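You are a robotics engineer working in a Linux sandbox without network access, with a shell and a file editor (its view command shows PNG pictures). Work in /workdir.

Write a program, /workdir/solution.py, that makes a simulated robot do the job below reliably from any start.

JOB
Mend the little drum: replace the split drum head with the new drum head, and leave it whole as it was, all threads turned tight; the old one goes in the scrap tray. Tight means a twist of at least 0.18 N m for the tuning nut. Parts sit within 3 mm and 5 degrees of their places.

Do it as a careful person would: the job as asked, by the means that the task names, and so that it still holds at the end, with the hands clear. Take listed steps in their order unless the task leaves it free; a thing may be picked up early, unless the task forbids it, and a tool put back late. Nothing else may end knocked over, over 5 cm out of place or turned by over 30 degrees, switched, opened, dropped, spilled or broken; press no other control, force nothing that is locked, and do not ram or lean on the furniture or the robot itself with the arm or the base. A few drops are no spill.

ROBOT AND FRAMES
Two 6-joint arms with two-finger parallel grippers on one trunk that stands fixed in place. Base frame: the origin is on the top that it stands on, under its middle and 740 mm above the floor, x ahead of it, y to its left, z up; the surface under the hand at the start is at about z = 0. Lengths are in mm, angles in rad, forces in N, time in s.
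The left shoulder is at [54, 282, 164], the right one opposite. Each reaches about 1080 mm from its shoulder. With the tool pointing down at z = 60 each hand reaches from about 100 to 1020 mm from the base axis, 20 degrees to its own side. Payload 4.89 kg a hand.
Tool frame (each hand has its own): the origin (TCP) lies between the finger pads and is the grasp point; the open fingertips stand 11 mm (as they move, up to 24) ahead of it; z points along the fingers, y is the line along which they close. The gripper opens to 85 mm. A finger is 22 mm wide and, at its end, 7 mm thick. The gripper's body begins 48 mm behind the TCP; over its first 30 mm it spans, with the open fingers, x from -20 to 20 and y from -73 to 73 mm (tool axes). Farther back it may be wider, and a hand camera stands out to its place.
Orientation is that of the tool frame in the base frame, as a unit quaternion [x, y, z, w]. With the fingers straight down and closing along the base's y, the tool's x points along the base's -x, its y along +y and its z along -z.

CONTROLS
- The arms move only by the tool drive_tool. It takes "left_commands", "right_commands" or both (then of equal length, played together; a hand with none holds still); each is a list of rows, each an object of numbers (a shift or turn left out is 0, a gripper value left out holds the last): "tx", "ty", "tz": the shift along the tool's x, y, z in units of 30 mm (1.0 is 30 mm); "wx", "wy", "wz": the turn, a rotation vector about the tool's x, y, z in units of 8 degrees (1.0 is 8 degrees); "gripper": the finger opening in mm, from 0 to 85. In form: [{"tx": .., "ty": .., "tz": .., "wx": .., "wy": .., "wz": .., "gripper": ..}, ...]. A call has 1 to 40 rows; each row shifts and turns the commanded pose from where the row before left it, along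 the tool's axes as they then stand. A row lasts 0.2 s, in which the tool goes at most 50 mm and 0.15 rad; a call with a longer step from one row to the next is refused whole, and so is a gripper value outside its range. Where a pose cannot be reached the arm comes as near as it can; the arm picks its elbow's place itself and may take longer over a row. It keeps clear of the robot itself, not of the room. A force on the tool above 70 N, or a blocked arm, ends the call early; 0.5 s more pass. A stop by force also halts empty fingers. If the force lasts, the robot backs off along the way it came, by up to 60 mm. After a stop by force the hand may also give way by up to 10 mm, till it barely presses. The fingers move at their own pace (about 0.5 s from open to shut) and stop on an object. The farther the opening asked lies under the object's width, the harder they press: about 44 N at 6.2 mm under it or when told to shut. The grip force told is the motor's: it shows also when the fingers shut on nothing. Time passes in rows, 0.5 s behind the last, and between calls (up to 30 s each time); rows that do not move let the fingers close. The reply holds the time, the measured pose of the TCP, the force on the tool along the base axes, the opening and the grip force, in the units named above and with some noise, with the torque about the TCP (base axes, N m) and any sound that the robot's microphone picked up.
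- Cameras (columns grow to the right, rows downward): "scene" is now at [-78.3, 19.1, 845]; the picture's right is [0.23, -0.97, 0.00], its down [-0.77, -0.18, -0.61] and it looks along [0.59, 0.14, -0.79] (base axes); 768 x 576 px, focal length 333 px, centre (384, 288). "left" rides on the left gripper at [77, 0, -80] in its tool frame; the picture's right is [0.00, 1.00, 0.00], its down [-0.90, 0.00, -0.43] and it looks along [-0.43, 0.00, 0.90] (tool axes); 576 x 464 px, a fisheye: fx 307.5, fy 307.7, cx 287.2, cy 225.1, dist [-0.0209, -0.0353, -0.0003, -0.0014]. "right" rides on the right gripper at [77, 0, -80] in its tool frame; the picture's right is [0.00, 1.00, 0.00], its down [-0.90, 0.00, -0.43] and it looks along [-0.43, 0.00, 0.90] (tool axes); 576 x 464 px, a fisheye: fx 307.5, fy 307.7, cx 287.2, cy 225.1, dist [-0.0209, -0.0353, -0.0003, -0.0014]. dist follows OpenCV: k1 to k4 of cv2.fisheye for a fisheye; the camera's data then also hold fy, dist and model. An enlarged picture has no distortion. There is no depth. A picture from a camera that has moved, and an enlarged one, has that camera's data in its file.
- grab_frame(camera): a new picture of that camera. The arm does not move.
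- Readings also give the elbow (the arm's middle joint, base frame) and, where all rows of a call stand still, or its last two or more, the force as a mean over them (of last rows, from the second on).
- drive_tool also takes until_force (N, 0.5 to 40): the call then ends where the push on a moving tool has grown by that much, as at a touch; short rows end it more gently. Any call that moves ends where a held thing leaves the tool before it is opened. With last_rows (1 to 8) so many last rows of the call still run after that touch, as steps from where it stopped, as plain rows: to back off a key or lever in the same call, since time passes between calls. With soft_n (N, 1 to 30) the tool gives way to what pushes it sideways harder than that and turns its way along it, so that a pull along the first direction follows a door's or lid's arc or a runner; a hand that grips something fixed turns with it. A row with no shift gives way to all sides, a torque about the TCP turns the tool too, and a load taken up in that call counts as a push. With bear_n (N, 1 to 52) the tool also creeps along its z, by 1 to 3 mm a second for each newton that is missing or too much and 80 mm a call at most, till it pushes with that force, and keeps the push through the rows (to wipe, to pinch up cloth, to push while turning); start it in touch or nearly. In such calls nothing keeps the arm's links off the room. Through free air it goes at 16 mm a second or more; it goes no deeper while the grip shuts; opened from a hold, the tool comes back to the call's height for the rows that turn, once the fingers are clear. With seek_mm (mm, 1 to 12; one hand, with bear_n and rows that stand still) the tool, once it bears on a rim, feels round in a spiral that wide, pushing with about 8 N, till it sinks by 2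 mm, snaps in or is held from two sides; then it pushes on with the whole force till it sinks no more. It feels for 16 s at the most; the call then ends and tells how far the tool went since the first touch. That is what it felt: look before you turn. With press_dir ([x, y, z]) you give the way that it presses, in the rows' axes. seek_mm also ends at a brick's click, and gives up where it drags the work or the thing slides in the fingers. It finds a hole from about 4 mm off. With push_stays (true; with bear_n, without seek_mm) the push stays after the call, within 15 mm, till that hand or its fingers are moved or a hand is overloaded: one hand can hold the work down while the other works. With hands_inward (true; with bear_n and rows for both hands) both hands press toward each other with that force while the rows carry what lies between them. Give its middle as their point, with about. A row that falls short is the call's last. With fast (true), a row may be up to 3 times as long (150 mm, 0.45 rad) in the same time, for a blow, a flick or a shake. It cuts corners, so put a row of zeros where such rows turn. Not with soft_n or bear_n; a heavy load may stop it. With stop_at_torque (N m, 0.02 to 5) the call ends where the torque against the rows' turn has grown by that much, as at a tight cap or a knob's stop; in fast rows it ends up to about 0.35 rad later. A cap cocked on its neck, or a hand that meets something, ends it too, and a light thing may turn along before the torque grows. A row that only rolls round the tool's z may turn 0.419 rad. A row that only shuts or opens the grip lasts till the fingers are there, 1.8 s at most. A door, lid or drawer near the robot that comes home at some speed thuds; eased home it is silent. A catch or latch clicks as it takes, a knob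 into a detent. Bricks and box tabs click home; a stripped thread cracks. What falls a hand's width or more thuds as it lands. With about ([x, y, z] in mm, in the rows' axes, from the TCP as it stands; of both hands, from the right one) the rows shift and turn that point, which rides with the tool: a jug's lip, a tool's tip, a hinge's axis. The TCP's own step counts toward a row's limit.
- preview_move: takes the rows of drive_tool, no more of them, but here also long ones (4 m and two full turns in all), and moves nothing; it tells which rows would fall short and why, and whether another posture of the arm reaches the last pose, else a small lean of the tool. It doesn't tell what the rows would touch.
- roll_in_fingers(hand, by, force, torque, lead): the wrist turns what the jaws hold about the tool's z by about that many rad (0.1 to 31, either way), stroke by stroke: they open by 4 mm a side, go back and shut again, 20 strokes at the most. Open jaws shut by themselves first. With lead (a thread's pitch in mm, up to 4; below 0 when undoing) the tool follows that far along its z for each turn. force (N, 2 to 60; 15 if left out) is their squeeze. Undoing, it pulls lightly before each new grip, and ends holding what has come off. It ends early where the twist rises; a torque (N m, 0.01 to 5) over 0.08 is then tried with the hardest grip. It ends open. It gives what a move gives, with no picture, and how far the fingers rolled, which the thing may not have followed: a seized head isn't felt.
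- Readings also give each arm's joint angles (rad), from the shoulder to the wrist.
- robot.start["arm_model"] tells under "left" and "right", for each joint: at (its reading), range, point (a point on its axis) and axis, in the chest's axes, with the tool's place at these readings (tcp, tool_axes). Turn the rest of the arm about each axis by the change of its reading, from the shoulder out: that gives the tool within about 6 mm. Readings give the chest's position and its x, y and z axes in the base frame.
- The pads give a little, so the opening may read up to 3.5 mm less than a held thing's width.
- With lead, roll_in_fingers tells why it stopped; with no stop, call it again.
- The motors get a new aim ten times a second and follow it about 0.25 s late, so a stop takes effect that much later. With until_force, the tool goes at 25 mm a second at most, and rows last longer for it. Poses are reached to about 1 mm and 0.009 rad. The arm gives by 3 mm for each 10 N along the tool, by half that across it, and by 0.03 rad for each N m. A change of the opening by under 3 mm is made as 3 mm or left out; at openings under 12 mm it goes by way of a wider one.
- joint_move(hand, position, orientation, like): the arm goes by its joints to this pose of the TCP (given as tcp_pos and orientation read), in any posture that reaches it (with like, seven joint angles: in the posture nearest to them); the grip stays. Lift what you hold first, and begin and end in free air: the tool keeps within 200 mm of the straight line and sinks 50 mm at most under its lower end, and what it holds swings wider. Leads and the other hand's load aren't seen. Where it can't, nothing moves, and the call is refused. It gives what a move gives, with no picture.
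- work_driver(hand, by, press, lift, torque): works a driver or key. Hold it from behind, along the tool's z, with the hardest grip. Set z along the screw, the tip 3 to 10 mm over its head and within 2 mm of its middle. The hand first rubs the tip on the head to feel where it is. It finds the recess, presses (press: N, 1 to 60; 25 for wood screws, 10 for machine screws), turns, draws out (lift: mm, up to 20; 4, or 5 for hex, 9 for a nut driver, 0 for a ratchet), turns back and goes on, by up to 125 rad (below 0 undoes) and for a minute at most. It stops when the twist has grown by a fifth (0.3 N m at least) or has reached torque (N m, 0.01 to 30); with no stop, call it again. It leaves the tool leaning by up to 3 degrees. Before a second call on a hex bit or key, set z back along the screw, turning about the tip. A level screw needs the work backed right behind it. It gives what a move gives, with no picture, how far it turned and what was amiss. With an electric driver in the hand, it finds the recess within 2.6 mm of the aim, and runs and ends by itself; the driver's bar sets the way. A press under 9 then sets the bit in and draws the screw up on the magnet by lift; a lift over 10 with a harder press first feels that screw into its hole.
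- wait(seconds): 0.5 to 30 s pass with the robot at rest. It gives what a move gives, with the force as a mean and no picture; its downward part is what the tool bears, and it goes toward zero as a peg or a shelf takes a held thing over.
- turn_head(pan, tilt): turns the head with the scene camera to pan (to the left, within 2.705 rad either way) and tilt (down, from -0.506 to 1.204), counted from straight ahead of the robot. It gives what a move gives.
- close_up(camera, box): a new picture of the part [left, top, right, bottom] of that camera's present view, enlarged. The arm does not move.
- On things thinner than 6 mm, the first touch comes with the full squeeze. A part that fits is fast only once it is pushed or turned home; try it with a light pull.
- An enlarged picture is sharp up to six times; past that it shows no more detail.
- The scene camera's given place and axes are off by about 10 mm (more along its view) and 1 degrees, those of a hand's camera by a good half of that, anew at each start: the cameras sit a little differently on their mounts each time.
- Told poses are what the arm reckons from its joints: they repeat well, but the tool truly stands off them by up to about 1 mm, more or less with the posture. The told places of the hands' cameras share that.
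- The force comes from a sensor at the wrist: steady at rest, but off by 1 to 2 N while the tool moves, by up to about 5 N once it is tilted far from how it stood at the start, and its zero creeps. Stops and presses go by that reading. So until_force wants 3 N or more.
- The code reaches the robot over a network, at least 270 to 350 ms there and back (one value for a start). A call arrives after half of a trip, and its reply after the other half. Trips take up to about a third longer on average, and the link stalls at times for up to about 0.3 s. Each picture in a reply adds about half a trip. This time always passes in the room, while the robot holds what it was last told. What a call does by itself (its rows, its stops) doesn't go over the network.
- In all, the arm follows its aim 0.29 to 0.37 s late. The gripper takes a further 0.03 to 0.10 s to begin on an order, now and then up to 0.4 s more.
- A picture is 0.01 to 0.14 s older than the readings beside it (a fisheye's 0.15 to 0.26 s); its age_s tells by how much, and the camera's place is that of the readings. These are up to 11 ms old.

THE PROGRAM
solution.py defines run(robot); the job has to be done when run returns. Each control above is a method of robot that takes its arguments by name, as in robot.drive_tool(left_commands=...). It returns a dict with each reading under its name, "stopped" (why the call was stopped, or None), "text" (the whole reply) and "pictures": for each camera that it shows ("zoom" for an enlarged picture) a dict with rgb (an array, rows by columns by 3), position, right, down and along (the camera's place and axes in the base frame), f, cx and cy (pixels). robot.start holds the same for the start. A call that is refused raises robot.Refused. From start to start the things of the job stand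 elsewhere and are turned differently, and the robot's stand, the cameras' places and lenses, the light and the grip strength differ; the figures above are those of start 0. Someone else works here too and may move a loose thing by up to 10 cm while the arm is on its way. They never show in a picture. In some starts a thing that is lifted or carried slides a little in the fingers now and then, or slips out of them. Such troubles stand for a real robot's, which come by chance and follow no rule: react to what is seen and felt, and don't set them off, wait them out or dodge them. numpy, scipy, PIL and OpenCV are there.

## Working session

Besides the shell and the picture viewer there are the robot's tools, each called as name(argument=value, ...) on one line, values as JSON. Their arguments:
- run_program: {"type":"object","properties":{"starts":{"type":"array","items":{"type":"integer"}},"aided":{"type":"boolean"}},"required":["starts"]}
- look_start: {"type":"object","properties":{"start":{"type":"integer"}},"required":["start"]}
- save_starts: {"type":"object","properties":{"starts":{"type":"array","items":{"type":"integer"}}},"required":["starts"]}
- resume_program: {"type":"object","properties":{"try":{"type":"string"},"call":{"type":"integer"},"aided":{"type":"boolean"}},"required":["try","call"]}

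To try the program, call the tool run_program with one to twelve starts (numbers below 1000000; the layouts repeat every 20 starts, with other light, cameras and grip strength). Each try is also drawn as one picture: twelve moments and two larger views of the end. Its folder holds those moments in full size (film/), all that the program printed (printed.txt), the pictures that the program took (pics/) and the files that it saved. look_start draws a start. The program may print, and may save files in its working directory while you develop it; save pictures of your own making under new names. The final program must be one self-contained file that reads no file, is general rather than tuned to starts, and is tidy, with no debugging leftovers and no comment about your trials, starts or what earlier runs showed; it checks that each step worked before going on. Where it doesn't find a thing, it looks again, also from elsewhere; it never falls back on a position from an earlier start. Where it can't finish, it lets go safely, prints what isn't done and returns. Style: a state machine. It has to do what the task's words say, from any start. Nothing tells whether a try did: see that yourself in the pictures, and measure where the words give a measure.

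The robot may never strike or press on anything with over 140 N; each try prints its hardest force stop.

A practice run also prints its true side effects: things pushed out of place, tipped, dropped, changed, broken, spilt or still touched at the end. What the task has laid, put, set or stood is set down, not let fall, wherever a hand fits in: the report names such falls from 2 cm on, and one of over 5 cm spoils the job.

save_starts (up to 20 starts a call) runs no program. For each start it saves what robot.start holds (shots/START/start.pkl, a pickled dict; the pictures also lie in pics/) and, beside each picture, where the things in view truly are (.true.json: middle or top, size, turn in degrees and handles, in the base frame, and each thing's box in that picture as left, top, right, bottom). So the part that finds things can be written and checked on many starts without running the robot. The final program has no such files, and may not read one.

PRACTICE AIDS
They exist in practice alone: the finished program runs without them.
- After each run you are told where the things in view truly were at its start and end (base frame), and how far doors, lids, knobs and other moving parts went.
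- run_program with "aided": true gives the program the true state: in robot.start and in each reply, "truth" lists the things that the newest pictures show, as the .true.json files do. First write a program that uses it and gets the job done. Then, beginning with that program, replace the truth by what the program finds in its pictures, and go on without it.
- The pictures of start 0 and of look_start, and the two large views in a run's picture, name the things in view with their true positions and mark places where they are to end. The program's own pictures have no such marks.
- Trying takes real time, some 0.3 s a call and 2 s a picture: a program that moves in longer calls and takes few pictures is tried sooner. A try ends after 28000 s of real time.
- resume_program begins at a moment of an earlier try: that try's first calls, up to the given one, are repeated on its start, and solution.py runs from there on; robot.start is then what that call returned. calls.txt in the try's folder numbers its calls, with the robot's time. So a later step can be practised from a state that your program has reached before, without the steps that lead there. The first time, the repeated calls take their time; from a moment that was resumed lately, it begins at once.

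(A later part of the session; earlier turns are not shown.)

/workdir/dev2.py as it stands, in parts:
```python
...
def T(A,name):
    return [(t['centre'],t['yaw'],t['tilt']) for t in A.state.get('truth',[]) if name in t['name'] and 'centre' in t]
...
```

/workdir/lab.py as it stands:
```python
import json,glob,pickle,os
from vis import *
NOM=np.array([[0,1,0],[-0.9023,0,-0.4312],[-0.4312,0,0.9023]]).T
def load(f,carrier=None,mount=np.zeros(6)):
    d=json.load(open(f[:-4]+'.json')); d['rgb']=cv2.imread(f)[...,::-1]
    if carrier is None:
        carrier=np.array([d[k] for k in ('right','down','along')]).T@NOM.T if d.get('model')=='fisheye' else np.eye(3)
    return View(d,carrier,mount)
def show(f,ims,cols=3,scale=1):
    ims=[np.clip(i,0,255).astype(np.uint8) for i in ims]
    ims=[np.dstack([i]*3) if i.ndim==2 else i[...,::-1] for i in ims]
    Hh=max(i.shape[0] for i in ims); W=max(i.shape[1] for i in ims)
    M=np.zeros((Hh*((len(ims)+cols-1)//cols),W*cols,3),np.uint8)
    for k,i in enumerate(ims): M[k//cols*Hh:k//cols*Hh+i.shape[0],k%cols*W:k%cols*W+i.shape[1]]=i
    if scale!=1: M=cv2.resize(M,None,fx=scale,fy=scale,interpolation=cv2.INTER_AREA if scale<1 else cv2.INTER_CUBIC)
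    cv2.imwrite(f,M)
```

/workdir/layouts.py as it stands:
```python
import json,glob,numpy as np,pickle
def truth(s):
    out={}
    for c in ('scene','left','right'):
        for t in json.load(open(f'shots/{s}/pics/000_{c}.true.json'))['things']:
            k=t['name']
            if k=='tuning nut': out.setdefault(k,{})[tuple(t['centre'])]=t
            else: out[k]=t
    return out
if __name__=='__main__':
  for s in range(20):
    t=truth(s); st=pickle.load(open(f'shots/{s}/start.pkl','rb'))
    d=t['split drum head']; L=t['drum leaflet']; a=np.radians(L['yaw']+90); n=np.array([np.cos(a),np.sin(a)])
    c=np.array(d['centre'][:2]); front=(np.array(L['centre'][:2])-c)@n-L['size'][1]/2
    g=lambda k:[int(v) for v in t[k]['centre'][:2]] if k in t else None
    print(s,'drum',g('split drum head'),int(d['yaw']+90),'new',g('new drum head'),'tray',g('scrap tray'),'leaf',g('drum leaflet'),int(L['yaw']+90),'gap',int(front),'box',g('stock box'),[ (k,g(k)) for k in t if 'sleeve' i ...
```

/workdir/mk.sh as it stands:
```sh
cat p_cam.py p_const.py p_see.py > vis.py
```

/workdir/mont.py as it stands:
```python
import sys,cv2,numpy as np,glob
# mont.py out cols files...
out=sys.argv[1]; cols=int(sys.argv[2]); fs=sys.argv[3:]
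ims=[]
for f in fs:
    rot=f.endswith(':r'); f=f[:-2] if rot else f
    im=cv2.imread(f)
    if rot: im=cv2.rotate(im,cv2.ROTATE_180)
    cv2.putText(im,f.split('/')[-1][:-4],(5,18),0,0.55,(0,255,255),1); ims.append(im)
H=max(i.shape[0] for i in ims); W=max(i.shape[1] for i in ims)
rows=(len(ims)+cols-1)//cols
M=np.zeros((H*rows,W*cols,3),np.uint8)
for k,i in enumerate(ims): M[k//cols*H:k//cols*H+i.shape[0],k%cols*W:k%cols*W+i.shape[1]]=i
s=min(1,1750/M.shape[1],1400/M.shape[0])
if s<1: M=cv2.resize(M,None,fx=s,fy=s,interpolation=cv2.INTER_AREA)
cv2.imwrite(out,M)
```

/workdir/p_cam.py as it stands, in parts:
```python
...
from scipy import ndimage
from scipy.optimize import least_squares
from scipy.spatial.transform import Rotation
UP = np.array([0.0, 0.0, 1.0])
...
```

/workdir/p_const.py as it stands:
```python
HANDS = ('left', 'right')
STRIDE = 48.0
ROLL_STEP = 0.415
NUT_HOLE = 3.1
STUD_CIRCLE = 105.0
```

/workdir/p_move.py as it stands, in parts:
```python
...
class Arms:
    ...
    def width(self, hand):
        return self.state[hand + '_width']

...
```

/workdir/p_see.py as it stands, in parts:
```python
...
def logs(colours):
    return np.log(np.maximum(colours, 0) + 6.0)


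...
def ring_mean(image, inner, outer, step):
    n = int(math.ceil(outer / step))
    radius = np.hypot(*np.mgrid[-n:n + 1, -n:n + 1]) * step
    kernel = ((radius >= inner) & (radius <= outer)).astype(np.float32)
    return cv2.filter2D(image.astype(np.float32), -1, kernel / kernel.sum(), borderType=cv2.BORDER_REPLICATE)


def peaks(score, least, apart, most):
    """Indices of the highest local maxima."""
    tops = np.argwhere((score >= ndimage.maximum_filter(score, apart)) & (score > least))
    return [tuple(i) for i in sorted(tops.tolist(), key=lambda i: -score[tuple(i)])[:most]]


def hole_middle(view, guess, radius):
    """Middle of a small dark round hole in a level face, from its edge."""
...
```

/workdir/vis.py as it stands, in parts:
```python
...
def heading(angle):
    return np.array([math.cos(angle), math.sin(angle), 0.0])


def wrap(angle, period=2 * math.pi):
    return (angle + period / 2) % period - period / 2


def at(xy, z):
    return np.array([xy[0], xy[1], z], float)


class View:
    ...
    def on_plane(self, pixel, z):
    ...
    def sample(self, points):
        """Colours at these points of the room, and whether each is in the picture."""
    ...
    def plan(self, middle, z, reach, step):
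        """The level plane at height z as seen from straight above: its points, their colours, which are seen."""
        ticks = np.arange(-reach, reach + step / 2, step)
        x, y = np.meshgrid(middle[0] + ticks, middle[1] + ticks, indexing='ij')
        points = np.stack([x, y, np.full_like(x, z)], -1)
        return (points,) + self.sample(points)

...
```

View /workdir/v/a.png

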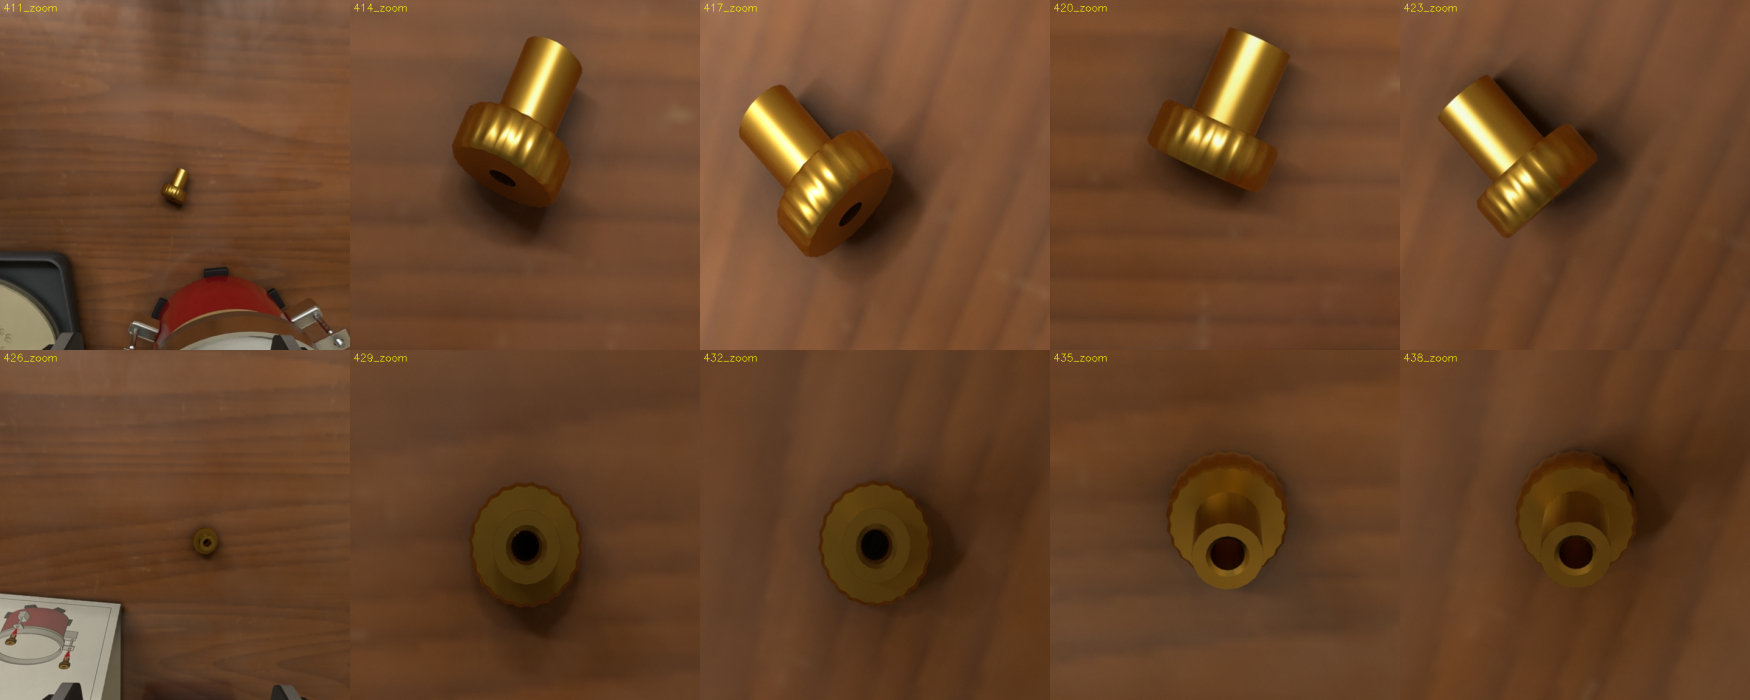

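```bash
cd /workdir && sh mk.sh && cat > t4.py <<'E'
from lab import *
from layouts import truth
np.set_printoptions(suppress=True,precision=2,linewidth=200)
def feat(c):
    l=logs(c); return np.stack([l[...,0]-l[...,1],l[...,1]-l[...,2],l[...,1]],-1)
for s in range(20):
    t=truth(s); v=load(f'shots/{s}/pics/000_scene.png')
    P,C,S=v.plan([350,50],0,300,5); F=feat(C); tab=np.median(F[S],0)
    def f(c,z,r0,r1):
        P,C,S=v.plan(c,z,r1,2); d=np.linalg.norm(P[...,:2]-c[:2],axis=-1); return np.median(feat(C)[(d>=r0)&(d<=r1)],0)-tab
    print(s,'table',tab,'old',f(t['split drum head']['centre'],102,30,55),'new',f(t['new drum head']['centre'],44,0,50),'tray',f(t['scrap tray']['centre'],4,0,70))
# leaflet lean
v=load('shots/9/pics/000_scene.png'); print(truth(9)['drum leaflet'])
show('v/a.png',[v.rgb[100:330,280:500],load('shots/9/pics/000_left.png').rgb,load('shots/4/pics/000_right.png').rgb],3)
E
python3 t4.py
```

```text
0 table [0.42 0.44 4.29] old [-0.33 -0.18  0.75] new [-0.37 -0.33  0.87] tray [-0.42 -0.41 -0.05]
1 table [0.44 0.53 4.03] old [-0.34 -0.21  0.84] new [-0.39 -0.36  0.93] tray [-0.43 -0.45 -0.05]
2 table [0.46 0.53 4.12] old [-0.33 -0.19  0.75] new [-0.39 -0.36  0.91] tray [-0.43 -0.44 -0.04]
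3 table [0.45 0.48 4.06] old [-0.33 -0.17  0.87] new [-0.37 -0.35  0.99] tray [-0.42 -0.42 -0.04]
4 table [0.52 0.51 4.16] old [-0.33 -0.19  0.88] new [-0.37 -0.34  0.92] tray [-0.42 -0.43 -0.02]
5 table [0.4  0.44 4.11] old [-0.32 -0.16  0.79] new [-0.37 -0.33  0.94] tray [-0.42 -0.41  0.02]
6 table [0.44 0.51 4.21] old [-0.32 -0.19  0.74] new [-0.38 -0.35  0.9 ] tray [-0.43 -0.43 -0.02]
7 table [0.41 0.45 4.27] old [-0.33 -0.19  0.89] new [-0.37 -0.31  0.82] tray [-0.42 -0.42 -0.03]
8 table [0.47 0.51 4.28] old [-0.33 -0.18  0.9 ] new [-0.36 -0.32  0.76] tray [-0.41 -0.41 -0.08]
9 table [0.46 0.54 4.12] old [-0.32 -0.21  0.71] new [-0.39 -0.37  0.97] tray [-0.44 -0.46 -0.07]
10 table [0.47 0.49 4.29] old [-0.33 -0.18  0.77] new [-0.38 -0.35  0.96] tray [-0.43 -0.43 -0.03]
11 table [0.43 0.47 4.12] old [-0.33 -0.2   0.9 ] new [-0.38 -0.35  0.95] tray [-0.42 -0.43 -0.05]
12 table [0.42 0.48 4.16] old [-0.32 -0.17  0.78] new [-0.37 -0.34  0.94] tray [-0.42 -0.42 -0.02]
13 table [0.44 0.53 4.15] old [-0.33 -0.19  0.82] new [-0.38 -0.35  0.94] tray [-0.42 -0.43 -0.02]
14 table [0.35 0.47 4.2 ] old [-0.3  -0.16  0.59] new [-0.34 -0.3   0.81] tray [-0.42 -0.41 -0.02]
15 table [0.41 0.48 4.28] old [-0.33 -0.19  0.79] new [-0.38 -0.34  0.93] tray [-0.43 -0.42 -0.03]
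16 table [0.41 0.5  4.03] old [-0.33 -0.2   0.82] new [-0.38 -0.36  0.97] tray [-0.44 -0.46  0.04]
17 table [0.45 0.46 4.2 ] old [-0.32 -0.18  0.77] new [-0.38 -0.34  0.93] tray [-0.42 -0.42 -0.02]
18 table [0.48 0.48 4.33] old [-0.34 -0.2   0.8 ] new [-0.39 -0.35  0.94] tray [-0.43 -0.43 -0.02]
19 table [0.43 0.49 4.08] old [-0.32 -0.17  0.89] new [-0.72 -0.55  0.85] tray [-0.41 -0.4  -0.03]
{'name': 'drum leaflet', 'centre': [723.0, 10.0, 133.0], 'size': [420.0, 193.0, 265.0], 'yaw': -89.0, 'tilt': 0, 'foot_top_z': [0.0, 265.0], 'box': [215, 232, 506, 422]}
```

View /workdir/v/a.png

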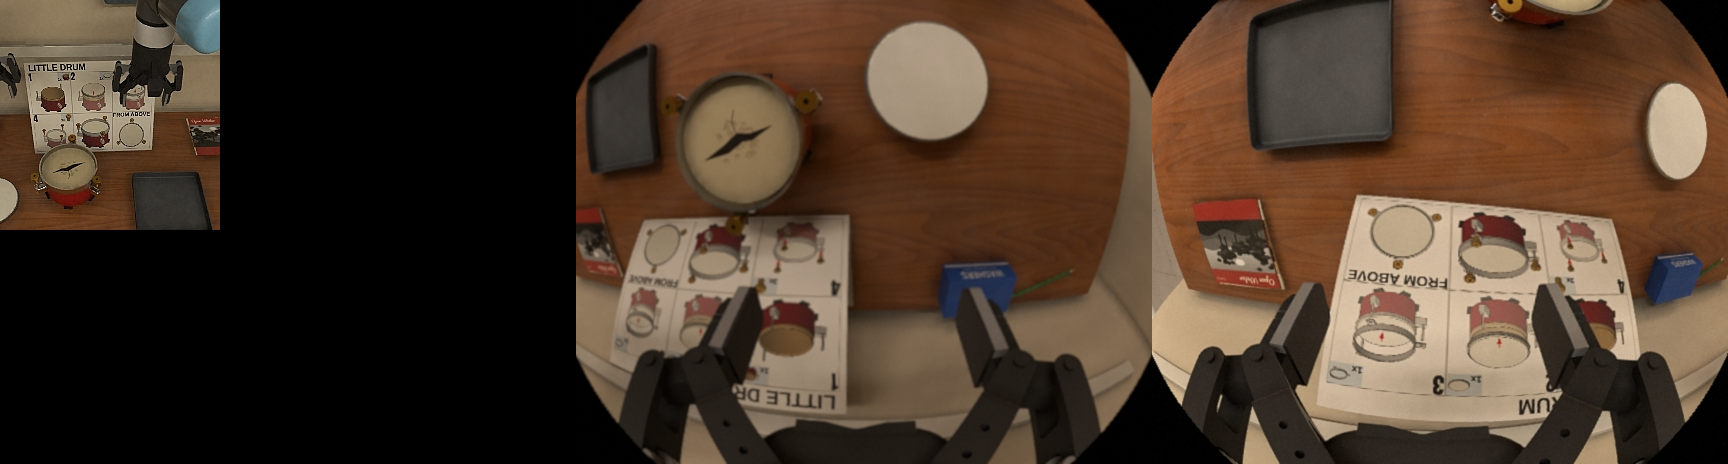

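```bash
cd /workdir && python3 - <<'E'
from lab import *
v=load('shots/9/pics/000_scene.png'); print(v.on_plane([305,162],265), v.on_plane([432,251],0))
v=load('shots/9/pics/000_left.png'); print(v.on_plane([846-576,413],265), v.on_plane([848-576,216],0))
E
cat > p_const.py <<'E'
HANDS = ('left', 'right')
STRIDE = 48.0
ROLL_STEP = 0.415
NUT_HOLE = 3.1
STUD_CIRCLE = 105.0
SKIN_RADIUS = 83.0
SKIN_ON_DRUM = 102.0
SKIN_ON_BLOCK = 44.0
TRAY_HALF = 112.5
TRAY_TOP = 30.0
WORK_AREA = (400.0, 60.0)
TINTS = {'split head': (-0.33, -0.18, 0.8), 'new head': (-0.38, -0.34, 0.92), 'tray': (-0.43, -0.43, -0.1)}
E
python3 - <<'E'
import re
s=open('/workdir/p_see.py').read()
s+='''

def tints(colours):
    """Red over green, green over blue, and brightness, as logarithms."""
    c = logs(colours)
    return np.stack([c[..., 0] - c[..., 1], c[..., 1] - c[..., 2], c[..., 1]], -1)


def table_tint(view):
    """The wood's tint in this picture, which tells the camera's cast and exposure."""
    found = tints(view.rgb[::4, ::4]).reshape(-1, 3)
    wooden = (found[:, 0] > 0.24) & (found[:, 0] < 0.75) & (found[:, 1] > 0.2) & (found[:, 1] < 1.0) & (found[:, 2] > 3.2)
    return np.median(found[wooden] if wooden.mean() > 0.01 else found, 0)


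def likeness(view, colours, thing):
    """From 0 to 1, how much these colours are like those of the thing."""
    off = (tints(cv2.GaussianBlur(colours, (0, 0), 0.8)) - table_tint(view) - TINTS[thing]) / (0.16, 0.16, 0.55)
    return np.exp(-0.5 * (off ** 4).sum(-1))


def find_skin(view, thing, z):
    """Rough middle of a drum skin at height z, or None. The split one has a dark gash, the new one has none."""
    step = 3.0
    points, colours, seen = view.plan(WORK_AREA, z, 560, step)
    skin = likeness(view, colours, thing) * seen
    light = tints(colours)[..., 2]
    score = ring_mean(skin, 35, 72, step) - 1.5 * ring_mean(skin, 92, 110, step)
    for index in peaks(score, 0.5, 31, 4):
        radius = np.linalg.norm(points - points[index], axis=-1)
        gash = np.median(light[radius < 70]) - np.percentile(light[radius < 35], 3)
        if (gash > 0.5) == (thing == 'split head'):
            disc = (skin > 0.5) & (radius < 92)
            return points[disc].mean(0)
    return None


def find_tray(view):
    """Middle and turn of the dark square tray, or None."""
    step = 3.0
    points, colours, seen = view.plan(WORK_AREA, TRAY_TOP * 0.8, 600, step)
    off = tints(cv2.GaussianBlur(colours, (0, 0), 0.8)) - table_tint(view)
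    grey = (off[..., 0] < -0.25) & (off[..., 0] > -0.6) & (off[..., 2] < 0.45) & seen
    grey = ndimage.binary_opening(ndimage.binary_fill_holes(ndimage.binary_closing(grey, iterations=2)), iterations=5)
    labels, count = ndimage.label(grey)
    for label in range(1, count + 1):
        cells = points[labels == label][:, :2].astype(np.float32)
        middle, sides, degrees = cv2.minAreaRect(cells)
        if max(abs(side / 2 - TRAY_HALF) for side in sides) < 14 and len(cells) * step ** 2 > 0.88 * sides[0] * sides[1]:
            return np.array([*middle, wrap(math.radians(degrees), math.pi / 2)])
    return None
'''
open('/workdir/p_see.py','w').write(s)
E
sh mk.sh; cat > t5.py <<'E'
from lab import *
from layouts import truth
import time
np.set_printoptions(suppress=True,precision=0,linewidth=200)
t0=time.time()
for s in range(20):
    t=truth(s); out=[]
    for cam in ('scene','left','right'):
        v=load(f'shots/{s}/pics/000_{cam}.png')
        for k,r in (('split drum head',find_skin(v,'split head',102)),('new drum head',find_skin(v,'new head',44)),('scrap tray',find_tray(v))):
            out.append('    -    ' if r is None else '%4d,%4d'%tuple(r[:2]-t[k]['centre'][:2]))
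        out.append('|')
    print('%2d'%s,*out)
print(time.time()-t0)
E
python3 t5.py
```

```text
[762.70189536 212.21882666 265.        ] [ 614.62906259 -198.66684835    0.        ]
[763.02465831 219.74541584 265.        ] [628.59268454 215.13246427   0.        ]
 0   -4,  -4 -177,-699  -24,   2 |     -         -         -     |    0,  15     -         -     |
 1   23, -12   21, -13   15, -17 |     -         -         -     |     -         -         -     |
 2    2,  -8    0,  -9   -9,  -5 |    9,   1   11,   5     -     |    8,   3    7,  -5     -     |
 3    3,   2     -      -13,   0 |     -         -         -     |     -         -         -     |
 4   -4,   4  -14,   2   -8,   4 |     -       -1,  -3     -     |     -        0,  -8    2,  -4 |
 5    5,   1   -3,  -3   -2,   3 |    1, -11   -6,  -1     -     |    2,   3    1, -12   -1,  -1 |
 6    7,  12    9,   9   -1,  16 |   10, -17     -         -     |   -6,  14     -         -     |
 7   -3,  -5   -7,  -1   -7,  -8 |     -        1,   0     -     |     -       -9,  -5    7,  -7 |
 8    6,   9 -244,-778   -1,   4 |     -       33, -15     -     |     -       30, -17     -     |
 9   -3,   1   -7,  -2  -13,   6 |   10,  -1    4,  -2    7,  12 |    4,   5   -7,   2   -4,   0 |
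10   22,  -4   11,   1   12, -21 |    0,   1   17,   0     -     |    1,   8     -         -     |
11   16,  -6    8,  -6   21, -10 |     -       18,   0   -3,   9 |     -         -         -     |
12  -12,   4  -19,  -4  -27,   9 |   38,   3     -         -     |   15,  28     -         -     |
13    4,  -9   -2, -12   -8, -13 |     -        1,   0     -     |   31,  24   -1, -27     -     |
14  -24,   0  -39,  -9  -36,  10 |    3,  -7   -4,  -2     -     |    1,   5   -2,  -6    0,   0 |
15    3, -11 -252,-801   -4, -10 |   32,  -5     -         -     |   35,  13     -         -     |
16   -3,   6  -11,   1  -10,   8 |     -        2,   1     -     |     -         -         -     |
17   19,   4    6,   0   15,  -1 |    0,  -1    1,  -1    3,   9 |    2,  12    3,  -7     -     |
18   21,  -2    8,   3    7, -16 |    0,  -9   28,   4    1,  -4 |   21,  24     -         -     |
19   15,   1 -171,-783   16,   5 |   30,  15   16,   2     -     |     -         -         -     |
12.91262149810791
```

```bash
cd /workdir && cat > t6.py <<'E'
from lab import *
m=np.load('m0left.npy'); D=np.diag([-1.,1,-1]); P='runs/010_start0/pics/'
ims=[]
for f,c,z in (('212',[385.3,52],100),('248',[385.3,52],102),('269',[385.3,52],116),('216',[170,-10],20),('218',[251,324],44)):
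    v=load(P+f+'_zoom.png',D,m)
    a=np.linspace(0,2*np.pi,1500,endpoint=False); r=np.arange(70,122,0.25)
    pts=at(c,z)+np.array([heading(x) for x in a])[None]*r[:,None,None]
    im=v.sample(pts)[0].copy()
    for rr in (80,83,87,90,100,110): im[int((rr-70)*4),::6]=(0,255,255)
    ims.append(im); print(v.place)
show('v/a.png',ims,1)
E
python3 t6.py; P=runs/010_start0/pics; python3 mont.py v/b.png 4 $P/271_zoom.png $P/273_zoom.png $P/276_zoom.png $P/214_zoom.png
```

```text
[342.94799124  50.04065294 395.54496396]
[344.24799124  49.74065294 398.64496396]
[342.54799124  50.54065294 398.34496396]
[128.04799124 -11.65934706 317.24496396]
[211.14799124 321.84065294 339.34496396]
```

View /workdir/v/a.png

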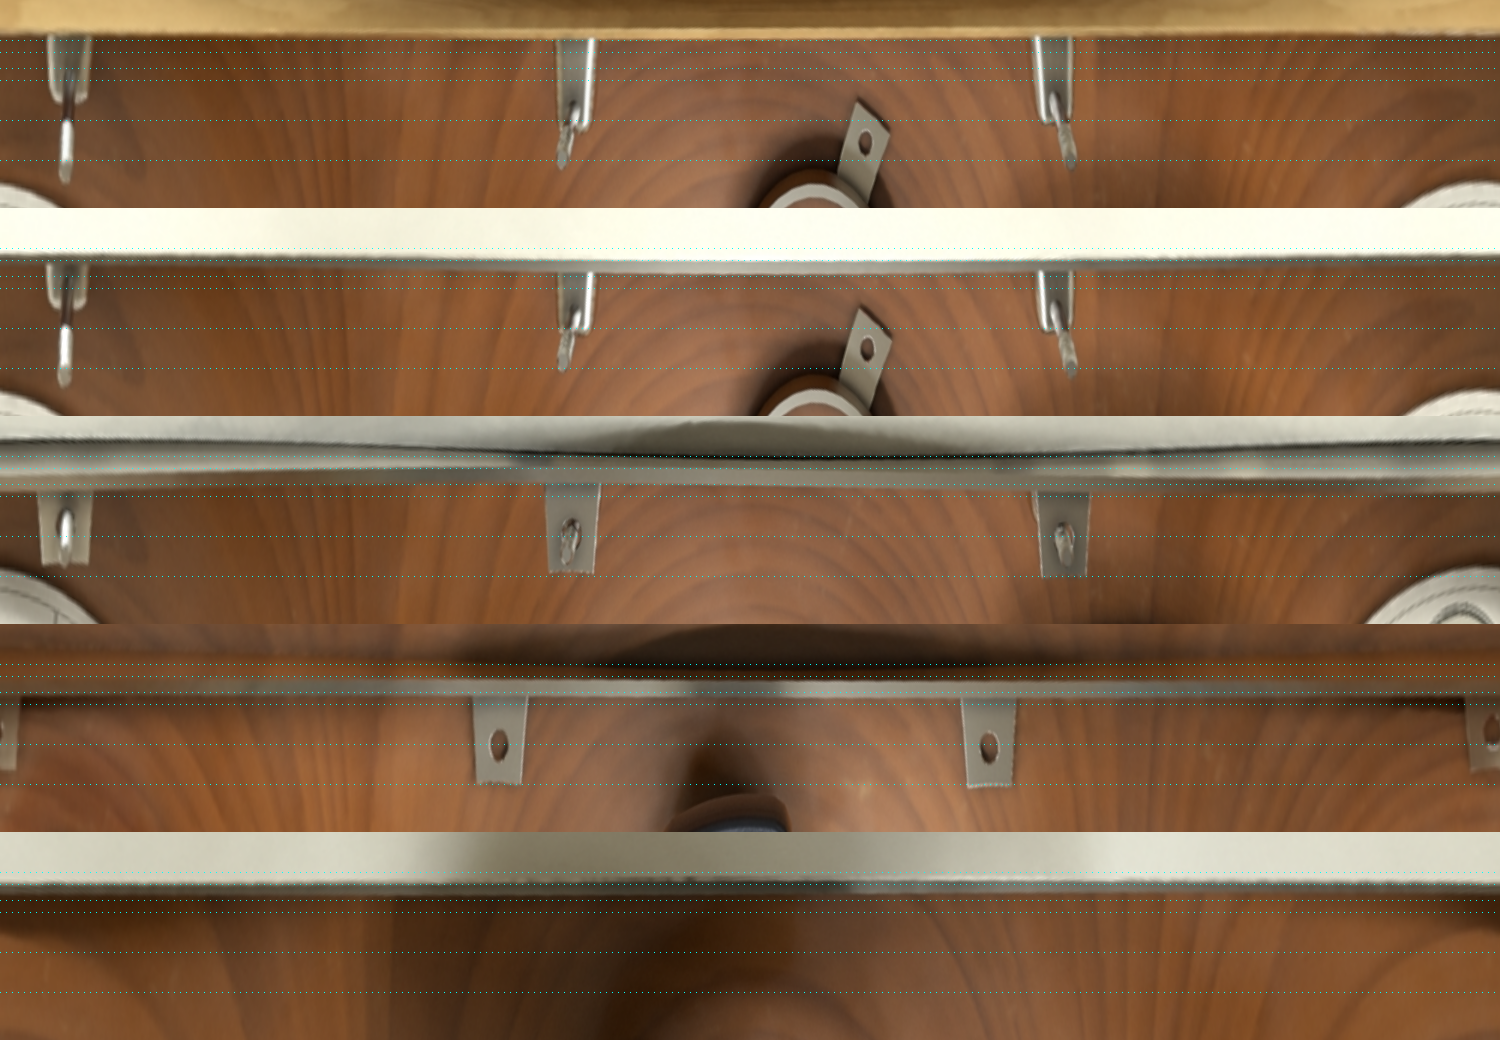

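View /workdir/v/b.png

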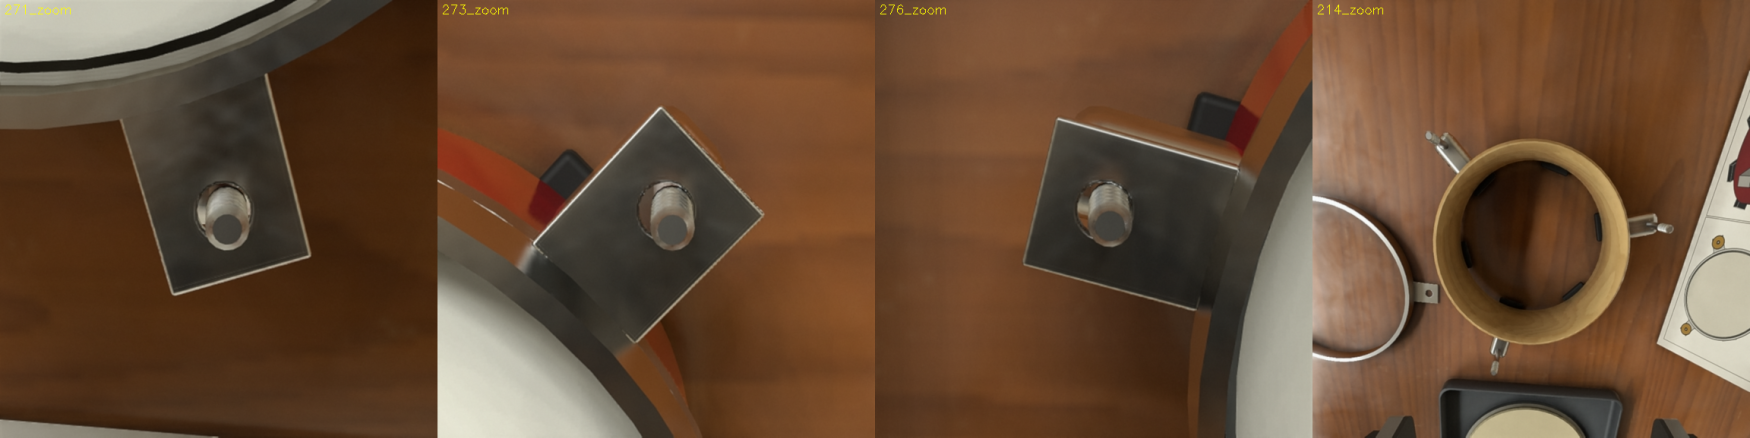

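```bash
cd /workdir && cat >> p_const.py <<'E'
THIRD = 2 * math.pi / 3
# A round edge: its radius, and how the tints change outward across it.
SHELL_EDGE = (79.5, (1.0, 0.0, -0.5))
SKIN_EDGE = (82.0, (0.0, 0.0, -0.7))
HOOP_EDGE = (87.7, (1.0, 0.5, 0.0))
# Three bars that stand out from a round thing: from and to which radius, and half their width.
EARS = (96.0, 113.0, 11.0)
LUGS = (95.0, 108.0, 8.5)
NUT_LENGTH, NUT_BARREL, NUT_RADIUS, BARREL_RADIUS = 28.0, 18.0, 12.8, 7.0
E
cat >> p_see.py <<'E'


def find_circle(view, around, z, edge, reach):
    """Rough middle of a level round edge at height z near `around`, or None."""
    radius, change = edge
    step = 1.5
    points, colours, seen = view.plan(around, z, reach + radius + 6, step)
    slopes = np.gradient(cv2.GaussianBlur(tints(colours) @ change, (0, 0), 1.0))
    firm = seen / np.sqrt(slopes[0] ** 2 + slopes[1] ** 2 + 0.025 ** 2)
    n = int(radius / step) + 3
    outward = np.mgrid[-n:n + 1, -n:n + 1] * step
    ring = np.abs(np.hypot(*outward) - radius) < 1.2
    score = sum(cv2.filter2D(slope * firm, -1, ring * along / radius / ring.sum(), borderType=cv2.BORDER_CONSTANT)
                for slope, along in zip(slopes, outward))
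    score[np.linalg.norm(points - at(around, z), axis=-1) > reach] = 0
    best = np.unravel_index(score.argmax(), score.shape)
    return points[best] if score[best] > 0.33 else None


def fit_circle(view, guess, edge):
    """Middle of a level round edge, with the height that its size in the picture tells, or None."""
    radius, change = edge
    middle = np.array(guess, float)
    spokes = np.array([heading(a) for a in np.linspace(0, 2 * math.pi, 180, endpoint=False)])
    for span in (7.0, 3.0, 1.5):
        radii = np.arange(radius - span - 1, radius + span + 1, 0.1)
        colours, seen = view.sample(middle + spokes[:, None] * radii[:, None])
        rise = ndimage.gaussian_filter1d(tints(colours) @ change, 5, axis=1, order=1, mode='nearest')
        found, used = radii[rise.argmax(1)], seen.all(1)
        if used.mean() < 0.6:
            return None
        fit = least_squares(lambda q: (spokes[:, :2] @ q[:2] + q[2] - found)[used], [0, 0, np.median(found)],
                            loss='cauchy', f_scale=span / 6)
        middle = view.place + (middle + at(fit.x, 0) - view.place) * radius / fit.x[2]
    return middle if (np.abs(fit.fun) < 0.6).sum() > 0.55 * len(spokes) else None


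def bar_angles(view, middle, z, bars):
    """Directions of the three bars at height z around `middle`, each with how clearly (0 to 1) its sides show."""
    inner, outer, half = bars
    count = 600
    angles = np.arange(3 * count) * THIRD / count
    out = np.stack([np.cos(angles), np.sin(angles), 0 * angles], -1)[:, None]
    along, across = at(middle, z) + out * np.linspace(inner, outer, 12)[:, None], np.cross(UP, out)
    sides = []
    for side in (-1, 1):
        within, beyond = (tints(view.sample(along + across * side * (half + shift))[0]) for shift in (-0.9, 0.9))
        change = np.linalg.norm((beyond - within) * (2.0, 1.0, 0.7), axis=-1)
        sides.append((change / np.hypot(change, 0.5)).mean(1))
    score = ndimage.gaussian_filter1d(np.sqrt(sides[0] * sides[1]), 1.5, mode='wrap')
    first = score.reshape(3, count).sum(0).argmax()
    found = []
    for k in range(3):
        near = first + k * count + np.arange(-10, 11)
        clear = score[near % len(score)]
        weight = np.maximum(clear - 0.7 * clear.max(), 0) + 1e-9
        found.append((weight @ near / weight.sum() * THIRD / count, clear.max()))
    return found


def bars_turn(view, middle, z, bars):
    """Direction of the bar that points most nearly ahead, or None if fewer than two bars show."""
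    clear = [angle - k * THIRD for k, (angle, shown) in enumerate(bar_angles(view, middle, z, bars)) if shown > 0.45]
    return wrap(np.median(clear), THIRD) if len(clear) >= 2 else None


def brass_spots(view, around, z, reach):
    """Places at height z that may hold a nut in any position, the nearest to `around` first."""
    step = 2.0
    points, colours, seen = view.plan(around, z, reach + 30, step)
    yellow = tints(colours)[..., 1]
    score = (ring_mean(yellow, 0, 9, step) - ring_mean(yellow, 22, 30, step)) * (ring_mean(seen, 0, 15, step) > 0.99)
    spots = [points[index] for index in peaks(score, 0.22, 13, 12)]
    spots = [spot for spot in spots if np.linalg.norm(spot - at(around, z)) < reach]
    return sorted(spots, key=lambda spot: np.linalg.norm(spot - at(around, z)))


def resting_nuts(xy, floor):
    """The ways a nut can rest at this place: middle of its barrel's end, and its axis from there to its head."""
    yield at(xy, floor), UP
    yield at(xy, floor + NUT_LENGTH), -UP
    for slope, height in ((0.32, 6.7), (0.0, NUT_RADIUS)):
        for angle in np.arange(0, 2 * math.pi, math.pi / 36):
            axis = heading(angle) * math.cos(slope) + UP * math.sin(slope)
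            yield at(at(xy, 0) - axis * NUT_BARREL, floor + height), axis


def nut_pose(view, spot, floor):
    """Barrel end and axis of the loose nut at about `spot`, by matching its outline and its hole; or None."""
    step, reach, half = 0.4, 40.0, 65
    level = floor + NUT_LENGTH / 2
    points, colours, _ = view.plan(spot, level, reach, step)
    shades = tints(cv2.GaussianBlur(colours, (0, 0), 1.2))
    off = shades - np.median(shades.reshape(-1, 3), 0)
    brass = ndimage.binary_opening((off[..., 1] > 0.4) | (off[..., 2] > 0.7) & (off[..., 0] < -0.15), iterations=2)
    labels, _ = ndimage.label(ndimage.binary_fill_holes(ndimage.binary_closing(brass, iterations=3)))
    central = labels[np.linalg.norm(points - at(spot, level), axis=-1) < 14]
    if not central.any():
        return None
    brass = labels == np.bincount(central[central > 0]).argmax()
    dark = np.clip(np.median(shades[brass][:, 2]) - shades[..., 2], 0, 1) * brass
    circle = np.array([heading(a)[:2] for a in np.linspace(0, 2 * math.pi, 24, endpoint=False)])

    def drawn(end, axis, *parts):
        canvas = np.zeros((2 * half + 1, 2 * half + 1), np.float32)
        for radius, stations in parts:
            rims = np.vstack([end + axis * s + radius * circle @ null_space([axis]).T for s in stations])
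            rims = view.place + (rims - view.place) * (level - view.place[2]) / (rims[:, 2:] - view.place[2])
            cells = np.round(((rims[:, :2] - spot[:2]) / step + half)[:, ::-1] * 16).astype(np.int32)
            cv2.fillConvexPoly(canvas, cv2.convexHull(cells), 1.0, shift=4)
        return canvas

    matches = []
    for end, axis in resting_nuts(spot, floor):
        outline = drawn(end, axis, (BARREL_RADIUS, (0, NUT_BARREL)), (NUT_RADIUS, (NUT_BARREL, NUT_LENGTH)))
        hole = drawn(end, axis, (NUT_HOLE, (NUT_LENGTH if axis @ (view.place - end) > 0 else 0,)))
        shared = cv2.matchTemplate(brass.astype(np.float32), outline, cv2.TM_CCORR)
        overlap = shared / (outline.sum() + brass.sum() - shared)
        score = overlap + 4 * cv2.matchTemplate((dark - 0.3).astype(np.float32), hole, cv2.TM_CCORR) / outline.sum()
        i, j = np.unravel_index(score.argmax(), score.shape)
        matches.append((score[i, j], overlap[i, j], end + points[i + half, j + half] - at(spot, level), axis))
    _, overlap, end, axis = max(matches, key=lambda match: match[0])
    if overlap < 0.7:
        return None
    if abs(axis[2]) > 0.9:
        end[:2] = hole_middle(view, at(end, floor + NUT_LENGTH), NUT_HOLE)[0][:2]
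    return end, axis
E
sed -i 's/^from scipy.optimize import least_squares/from scipy.linalg import null_space\nfrom scipy.optimize import least_squares/' p_cam.py
sh mk.sh; cat > t7.py <<'E'
from lab import *
import time
np.set_printoptions(suppress=True,precision=2,linewidth=200)
m=np.load('m0left.npy'); D=np.diag([-1.,1,-1]); P='runs/010_start0/pics/'
def zl(f,m=m):
    d=json.load(open(f[:-4]+'.json')); return load(f,np.array([d[k] for k in ('right','down','along')]).T@NOM.T,m)
for f,c,z,e,bars,bz in ((P+'212',[385.3,52],100,SHELL_EDGE,LUGS,62),(P+'214',[385.3,52],100,SHELL_EDGE,LUGS,62),(P+'248',[385.3,52],102,SKIN_EDGE,LUGS,62),(P+'269',[385.3,52],116,HOOP_EDGE,EARS,99),(P+'216',[170,-10],20,HOOP_EDGE,EARS,3),(P+'218',[251,324],44,SKIN_EDGE,None,0),('runs/012_start0/pics/448',[385,52],116,HOOP_EDGE,EARS,99)):
    v=zl(f+'_zoom.png'); t0=time.time()
    g=find_circle(v,np.array(c)+[40,-70],z,e,130); r=fit_circle(v,g,e) if g is not None else None
    print(f[-3:],g,r,[(round(math.degrees(a),2),round(float(s),2)) for a,s in bar_angles(v,r,bz,bars)] if bars and r is not None else '',round(time.time()-t0,2))
print(math.degrees(math.atan2(80.6-52,486.3-385.3)))
for f,c in [('runs/012_start0/pics/322',[521,300]),('runs/012_start0/pics/331',[436,353]),('runs/012_start0/pics/329',[436,353]),('runs/012_start0/pics/320',[521,300])]+[(f'runs/014_start0/pics/{i}',[217,2]) for i in (411,414,417,420,423)]+[(f'runs/014_start0/pics/{i}',[509,458]) for i in (426,429,432,435,438)]:
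    v=zl(f+'_zoom.png'); t0=time.time(); s=brass_spots(v,c,14,120)
    r=nut_pose(v,s[0] if s else at(c,14),0)
    print(f[-3:],np.array(s).round(0).tolist(),r, round(time.time()-t0,2))
E
python3 t7.py
```

```text
212 [383.8  51.5 100. ] [384.96  52.18  98.51] [(15.51, 0.77), (135.73, 0.63), (255.96, 0.72)] 0.04
214 [383.8  53.  100. ] [385.26  52.38  98.99] [(15.45, 0.85), (135.75, 0.59), (255.99, 0.67)] 0.04
248 [384.3  52.  102. ] [384.41  51.85 103.58] [(15.25, 0.42), (135.47, 0.6), (256.55, 0.68)] 0.04
269 [384.6  52.3 116. ] [385.92  50.99 117.33] [(15.82, 0.69), (135.97, 0.73), (256.0, 0.67)] 0.04
216 [169.3  -9.7  20. ] [169.64 -10.24  21.68] [(118.36, 0.71), (238.41, 0.68), (358.33, 0.61)] 0.04
218 [251.5 324.   44. ] [251.07 324.34  45.79]  0.03
448 [385.8  67.3 116. ] [385.46  67.17 121.28] [(0.23, 0.46), (119.16, 0.65), (240.71, 0.61)] 0.04
15.810441422513518
322 [[519.0, 300.0, 14.0], [521.0, 354.0, 14.0]] (array([521.43, 300.16,   0.  ]), array([0., 0., 1.])) 0.52
331 [[430.0, 353.0, 14.0], [516.0, 359.0, 14.0]] (array([436.14, 353.6 ,  28.  ]), array([-0., -0., -1.])) 0.51
329 [[442.0, 353.0, 14.0], [524.0, 359.0, 14.0]] (array([436.39, 352.98,  28.  ]), array([-0., -0., -1.])) 0.54
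320 [[519.0, 300.0, 14.0], [525.0, 358.0, 14.0]] (array([520.91, 300.43,   0.  ]), array([0., 0., 1.])) 0.49
411 [[223.0, 2.0, 14.0]] (array([204.71,   9.22,   6.7 ]), array([ 0.86, -0.4 ,  0.31])) 0.53
414 [[225.0, 2.0, 14.0]] (array([204.71,   8.82,   6.7 ]), array([ 0.86, -0.4 ,  0.31])) 0.51
417 [[225.0, 4.0, 14.0]] (array([204.71,   9.22,   6.7 ]), array([ 0.86, -0.4 ,  0.31])) 0.56
420 [[223.0, 2.0, 14.0]] (array([204.71,   9.22,   6.7 ]), array([ 0.86, -0.4 ,  0.31])) 0.52
423 [[223.0, 6.0, 14.0]] (array([204.31,  10.02,   6.7 ]), array([ 0.86, -0.4 ,  0.31])) 0.57
426 [[509.0, 454.0, 14.0]] (array([509.28, 458.3 ,  28.  ]), array([-0., -0., -1.])) 0.54
429 [[511.0, 462.0, 14.0]] (array([509.08, 457.99,  28.  ]), array([-0., -0., -1.])) 0.57
432 [[513.0, 458.0, 14.0]] (array([508.78, 458.41,  28.  ]), array([-0., -0., -1.])) 0.56
435 [[503.0, 458.0, 14.0]] (array([508.86, 458.13,  28.  ]), array([-0., -0., -1.])) 0.53
438 [[507.0, 464.0, 14.0]] (array([509.02, 459.33,  28.  ]), array([-0., -0., -1.])) 0.56
```

```bash
cd /workdir && cat >> lab.py <<'E'
def zl(f,m=None):
    d=json.load(open(f[:-4]+'.json'))
    return load(f,np.array([d[k] for k in ('right','down','along')]).T@NOM.T,np.load('m0left.npy') if m is None else m)
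E
python3 - <<'E'
from lab import *
v=zl('runs/010_start0/pics/216_zoom.png')
for px in ([328,105],[328,87],[255,60],[402,60]):
    print(px,[v.on_plane(px,z).round(0)[:2].tolist() for z in (0,50,100,150,200)])
E
sed -n '/^def run/,$p' runs/009_start0/solution.py | head -40; grep -n . runs/009_start0/printed.txt | cut -c1-150 | tail -32; ls runs/009_start0/pics | grep -v json | tr '\n' ' '
```

```text
[328, 105] [[52.0, 7.0], [64.0, 4.0], [76.0, 1.0], [88.0, -2.0], [100.0, -5.0]]
[328, 87] [[45.0, 7.0], [58.0, 4.0], [71.0, 1.0], [84.0, -2.0], [97.0, -5.0]]
[255, 60] [[34.0, -32.0], [49.0, -29.0], [64.0, -26.0], [78.0, -22.0], [93.0, -19.0]]
[402, 60] [[33.0, 46.0], [48.0, 37.0], [63.0, 28.0], [78.0, 19.0], [93.0, 9.0]]
def run(robot):
    A = Arms(robot); W=Two(A)
    # look at the left hand
    A.go('left',[420,150,330],down(0),grip=30)
    p,R=side(A,'right',[400,150,440],math.radians(90),100,330)
    A.go('right',p,R); A.call('grab_frame',camera='right'); print(brief(A,'left'))
    A.go('left',[420,150,330],down(-1.57)); A.call('grab_frame',camera='right')
    A.go('right',[400,-250,330],down(0))
    # calibration views
    for yaw,z,off in ((0,330,(37,0)),(1.5,330,(0,37)),(-1.5,330,(0,-37)),(-2.9,330,(-36,-9)),(0,250,(60,50)),(0,400,(20,-60))):
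        A.go('left',[385+off[0],52+off[1],z],down(yaw),grip=85)
        A.call('grab_frame',camera='left')
        A.call('close_up',camera='left',box=[137,0,437,300]); print(brief(A,'left'))
    W.sync()
    for h,o in (('left','right'),('right','left')):
        A.go(o,[400,330 if o=='left' else -330,330],down(0)); A.go(h,[300,50,250],down(0)); W.sync()
        for n in ([102,-16],[116,73],[116,177],[122,1],[152,204],[585,75]):
            s=''
            for yaw in range(-150,181,30):
                y=math.radians(yaw)
                s+=code(prev(A,W,[{h:(np.array([300,50,250.]),down(y))},{h:(np.array([*n,250.]),down(y))},{h:(np.array([*n,141.]),down(y))}]))+' '
            print(h,n,s)
    A.go('right',[400,-100,300],down(0)); W.sync()
    W.free(pair([400,200,220],1.57,104),grip=20)
    for c in ([259,397],[251,324],[279,392],[306,448],[230,400]):
      for lean in (20,32,45):
        s=''
        for a in (50,70,90,110,130):
            ax=math.radians(a); l=math.radians(lean)
            s+=code(prev(A,W,[lpair([400,300,120],ax,104,l),lpair([*c,75],ax,104,l),lpair([*c,34],ax,104,l),lpair([*c,34],ax,94,l),lpair([*c,60],ax,94,l)],20))+' '
        print(c,lean,s)
3:t=21.7 p=[385.5, 89.2, 329.6] F=[-0.3, -0.2, 0.4] M=[0.03, -0.05, 0.01] w=84.8 g=0.1 j7=2.0 q=[-0.682, 0.731, -0.001, -0.001] None
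4:t=28.2 p=[384.2, 14.5, 329.6] F=[-0.4, 0.7, 0.6] M=[-0.09, -0.04, 0.0] w=84.8 g=0.0 j7=-0.867 q=[0.683, 0.731, 0.0, -0.001] None
5:t=32.1 p=[349.2, 43.2, 330.2] F=[0.0, -0.1, 0.4] M=[0.03, 0.0, 0.01] w=84.8 g=0.1 j7=-2.269 q=[0.993, 0.121, 0.0, 0.002] None
6:t=38.5 p=[445.5, 102.4, 250.1] F=[-0.7, -0.2, 0.5] M=[0.04, -0.1, 0.02] w=84.8 g=0.3 j7=0.422 q=[-0.002, 1.0, 0.002, -0.001] None
7:t=41.5 p=[403.9, -8.1, 400.3] F=[-0.3, 0.4, -0.1] M=[-0.04, -0.03, -0.01] w=84.8 g=0.1 j7=0.651 q=[-0.001, 1.0, 0.001, 0.003] None
8:left [102, -16]   ok    ok    ok    ok    ok    ok    ok    ok    ok  l2j78 l1j1    ok  
9:left [116, 73]   ok    ok    ok    ok    ok    ok    ok    ok    ok  l2j18 l1j1    ok  
10:left [116, 177]   ok    ok    ok    ok    ok    ok    ok    ok    ok    ok  l1j1    ok  
11:left [122, 1]   ok    ok    ok    ok    ok    ok    ok    ok    ok  l2j53 l1j1    ok  
12:left [152, 204]   ok    ok    ok    ok    ok    ok    ok    ok    ok    ok  l1j1    ok  
13:left [585, 75]   ok    ok    ok    ok    ok    ok    ok    ok    ok    ok  l1j1    ok  
14:right [102, -16] r1j1  r2j85   ok    ok    ok    ok    ok    ok    ok    ok    ok  r1j2  
15:right [116, 73] r1j1  r2j105   ok    ok    ok    ok    ok    ok    ok    ok    ok  r1j2  
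16:right [116, 177] r1j1  r2j152 r3o50 r3o79 r3o88 r2o7  r2o15 r2o10 r3o37 r3o39 r3o61 r1j2  
17:right [122, 1] r1j1  r2j71   ok    ok    ok    ok    ok    ok    ok    ok    ok  r1j2  
18:right [152, 204] r1j1  r2j140 r3o109 r3o56 r3o61 r3o82 r2o5  r2o9  r3o109 r3o35 r3o33 r1j2  
19:right [585, 75] r1j1    ok    ok    ok    ok    ok    ok    ok    ok    ok    ok  r1j2  
20:[259, 397] 20 l2o43 l2o21   ok    ok  l2b37 
21:[259, 397] 32   ok  l2o7    ok    ok  r2j33 
22:[259, 397] 45   ok    ok    ok    ok  r1j32 
23:[251, 324] 20 l2o7    ok    ok  l3b35 l2b59 
24:[251, 324] 32   ok    ok    ok    ok  l2b44 
25:[251, 324] 45   ok    ok    ok    ok  l2b28 
26:[279, 392] 20 l2o19 l3o32   ok    ok    ok  
27:[279, 392] 32   ok    ok    ok    ok  r2j89 
28:[279, 392] 45   ok    ok    ok    ok  r1j32 
29:[306, 448] 20   ok    ok    ok    ok  r2j46 
30:[306, 448] 32   ok    ok    ok  r2j23 r2j177 
31:[306, 448] 45   ok    ok    ok  r2j156 r1j32 
32:[230, 400] 20 l2o61 l2o51 l2o32 l2o4  l2b78 
33:[230, 400] 32 l2o34 l2o35 l2o10 l2o8  l2b6  
34:[230, 400] 45 l2o10   ok    ok    ok  l3b41 
000_left.png 000_right.png 000_scene.png 004_right.png 006_right.png 010_left.png 011_zoom.png 014_left.png 015_zoom.png 018_left.png 019_zoom.png 021_left.png 022_zoom.png 025_left.png 026_zoom.png 028_left.png 029_zoom.png 
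```

```bash
cd /workdir && P=runs/009_start0/pics; python3 mont.py v/a.png 3 $P/021_left.png:r $P/018_left.png $P/014_left.png; python3 - <<'E'
import cv2
a=cv2.imread('v/a.png'); b=cv2.imread('shots/11/pics/000_scene.png')[300:576,250:500]; c=cv2.imread('shots/8/pics/000_scene.png')[250:526,250:500]
import numpy as np
b=cv2.resize(np.hstack([b,c]),None,fx=2,fy=2,interpolation=cv2.INTER_CUBIC); M=np.zeros((a.shape[0]+b.shape[0],a.shape[1],3),np.uint8); M[:a.shape[0]]=a; M[a.shape[0]:,:b.shape[1]]=b; cv2.imwrite('v/a.png',M)
E
```

```text
(no output)
```

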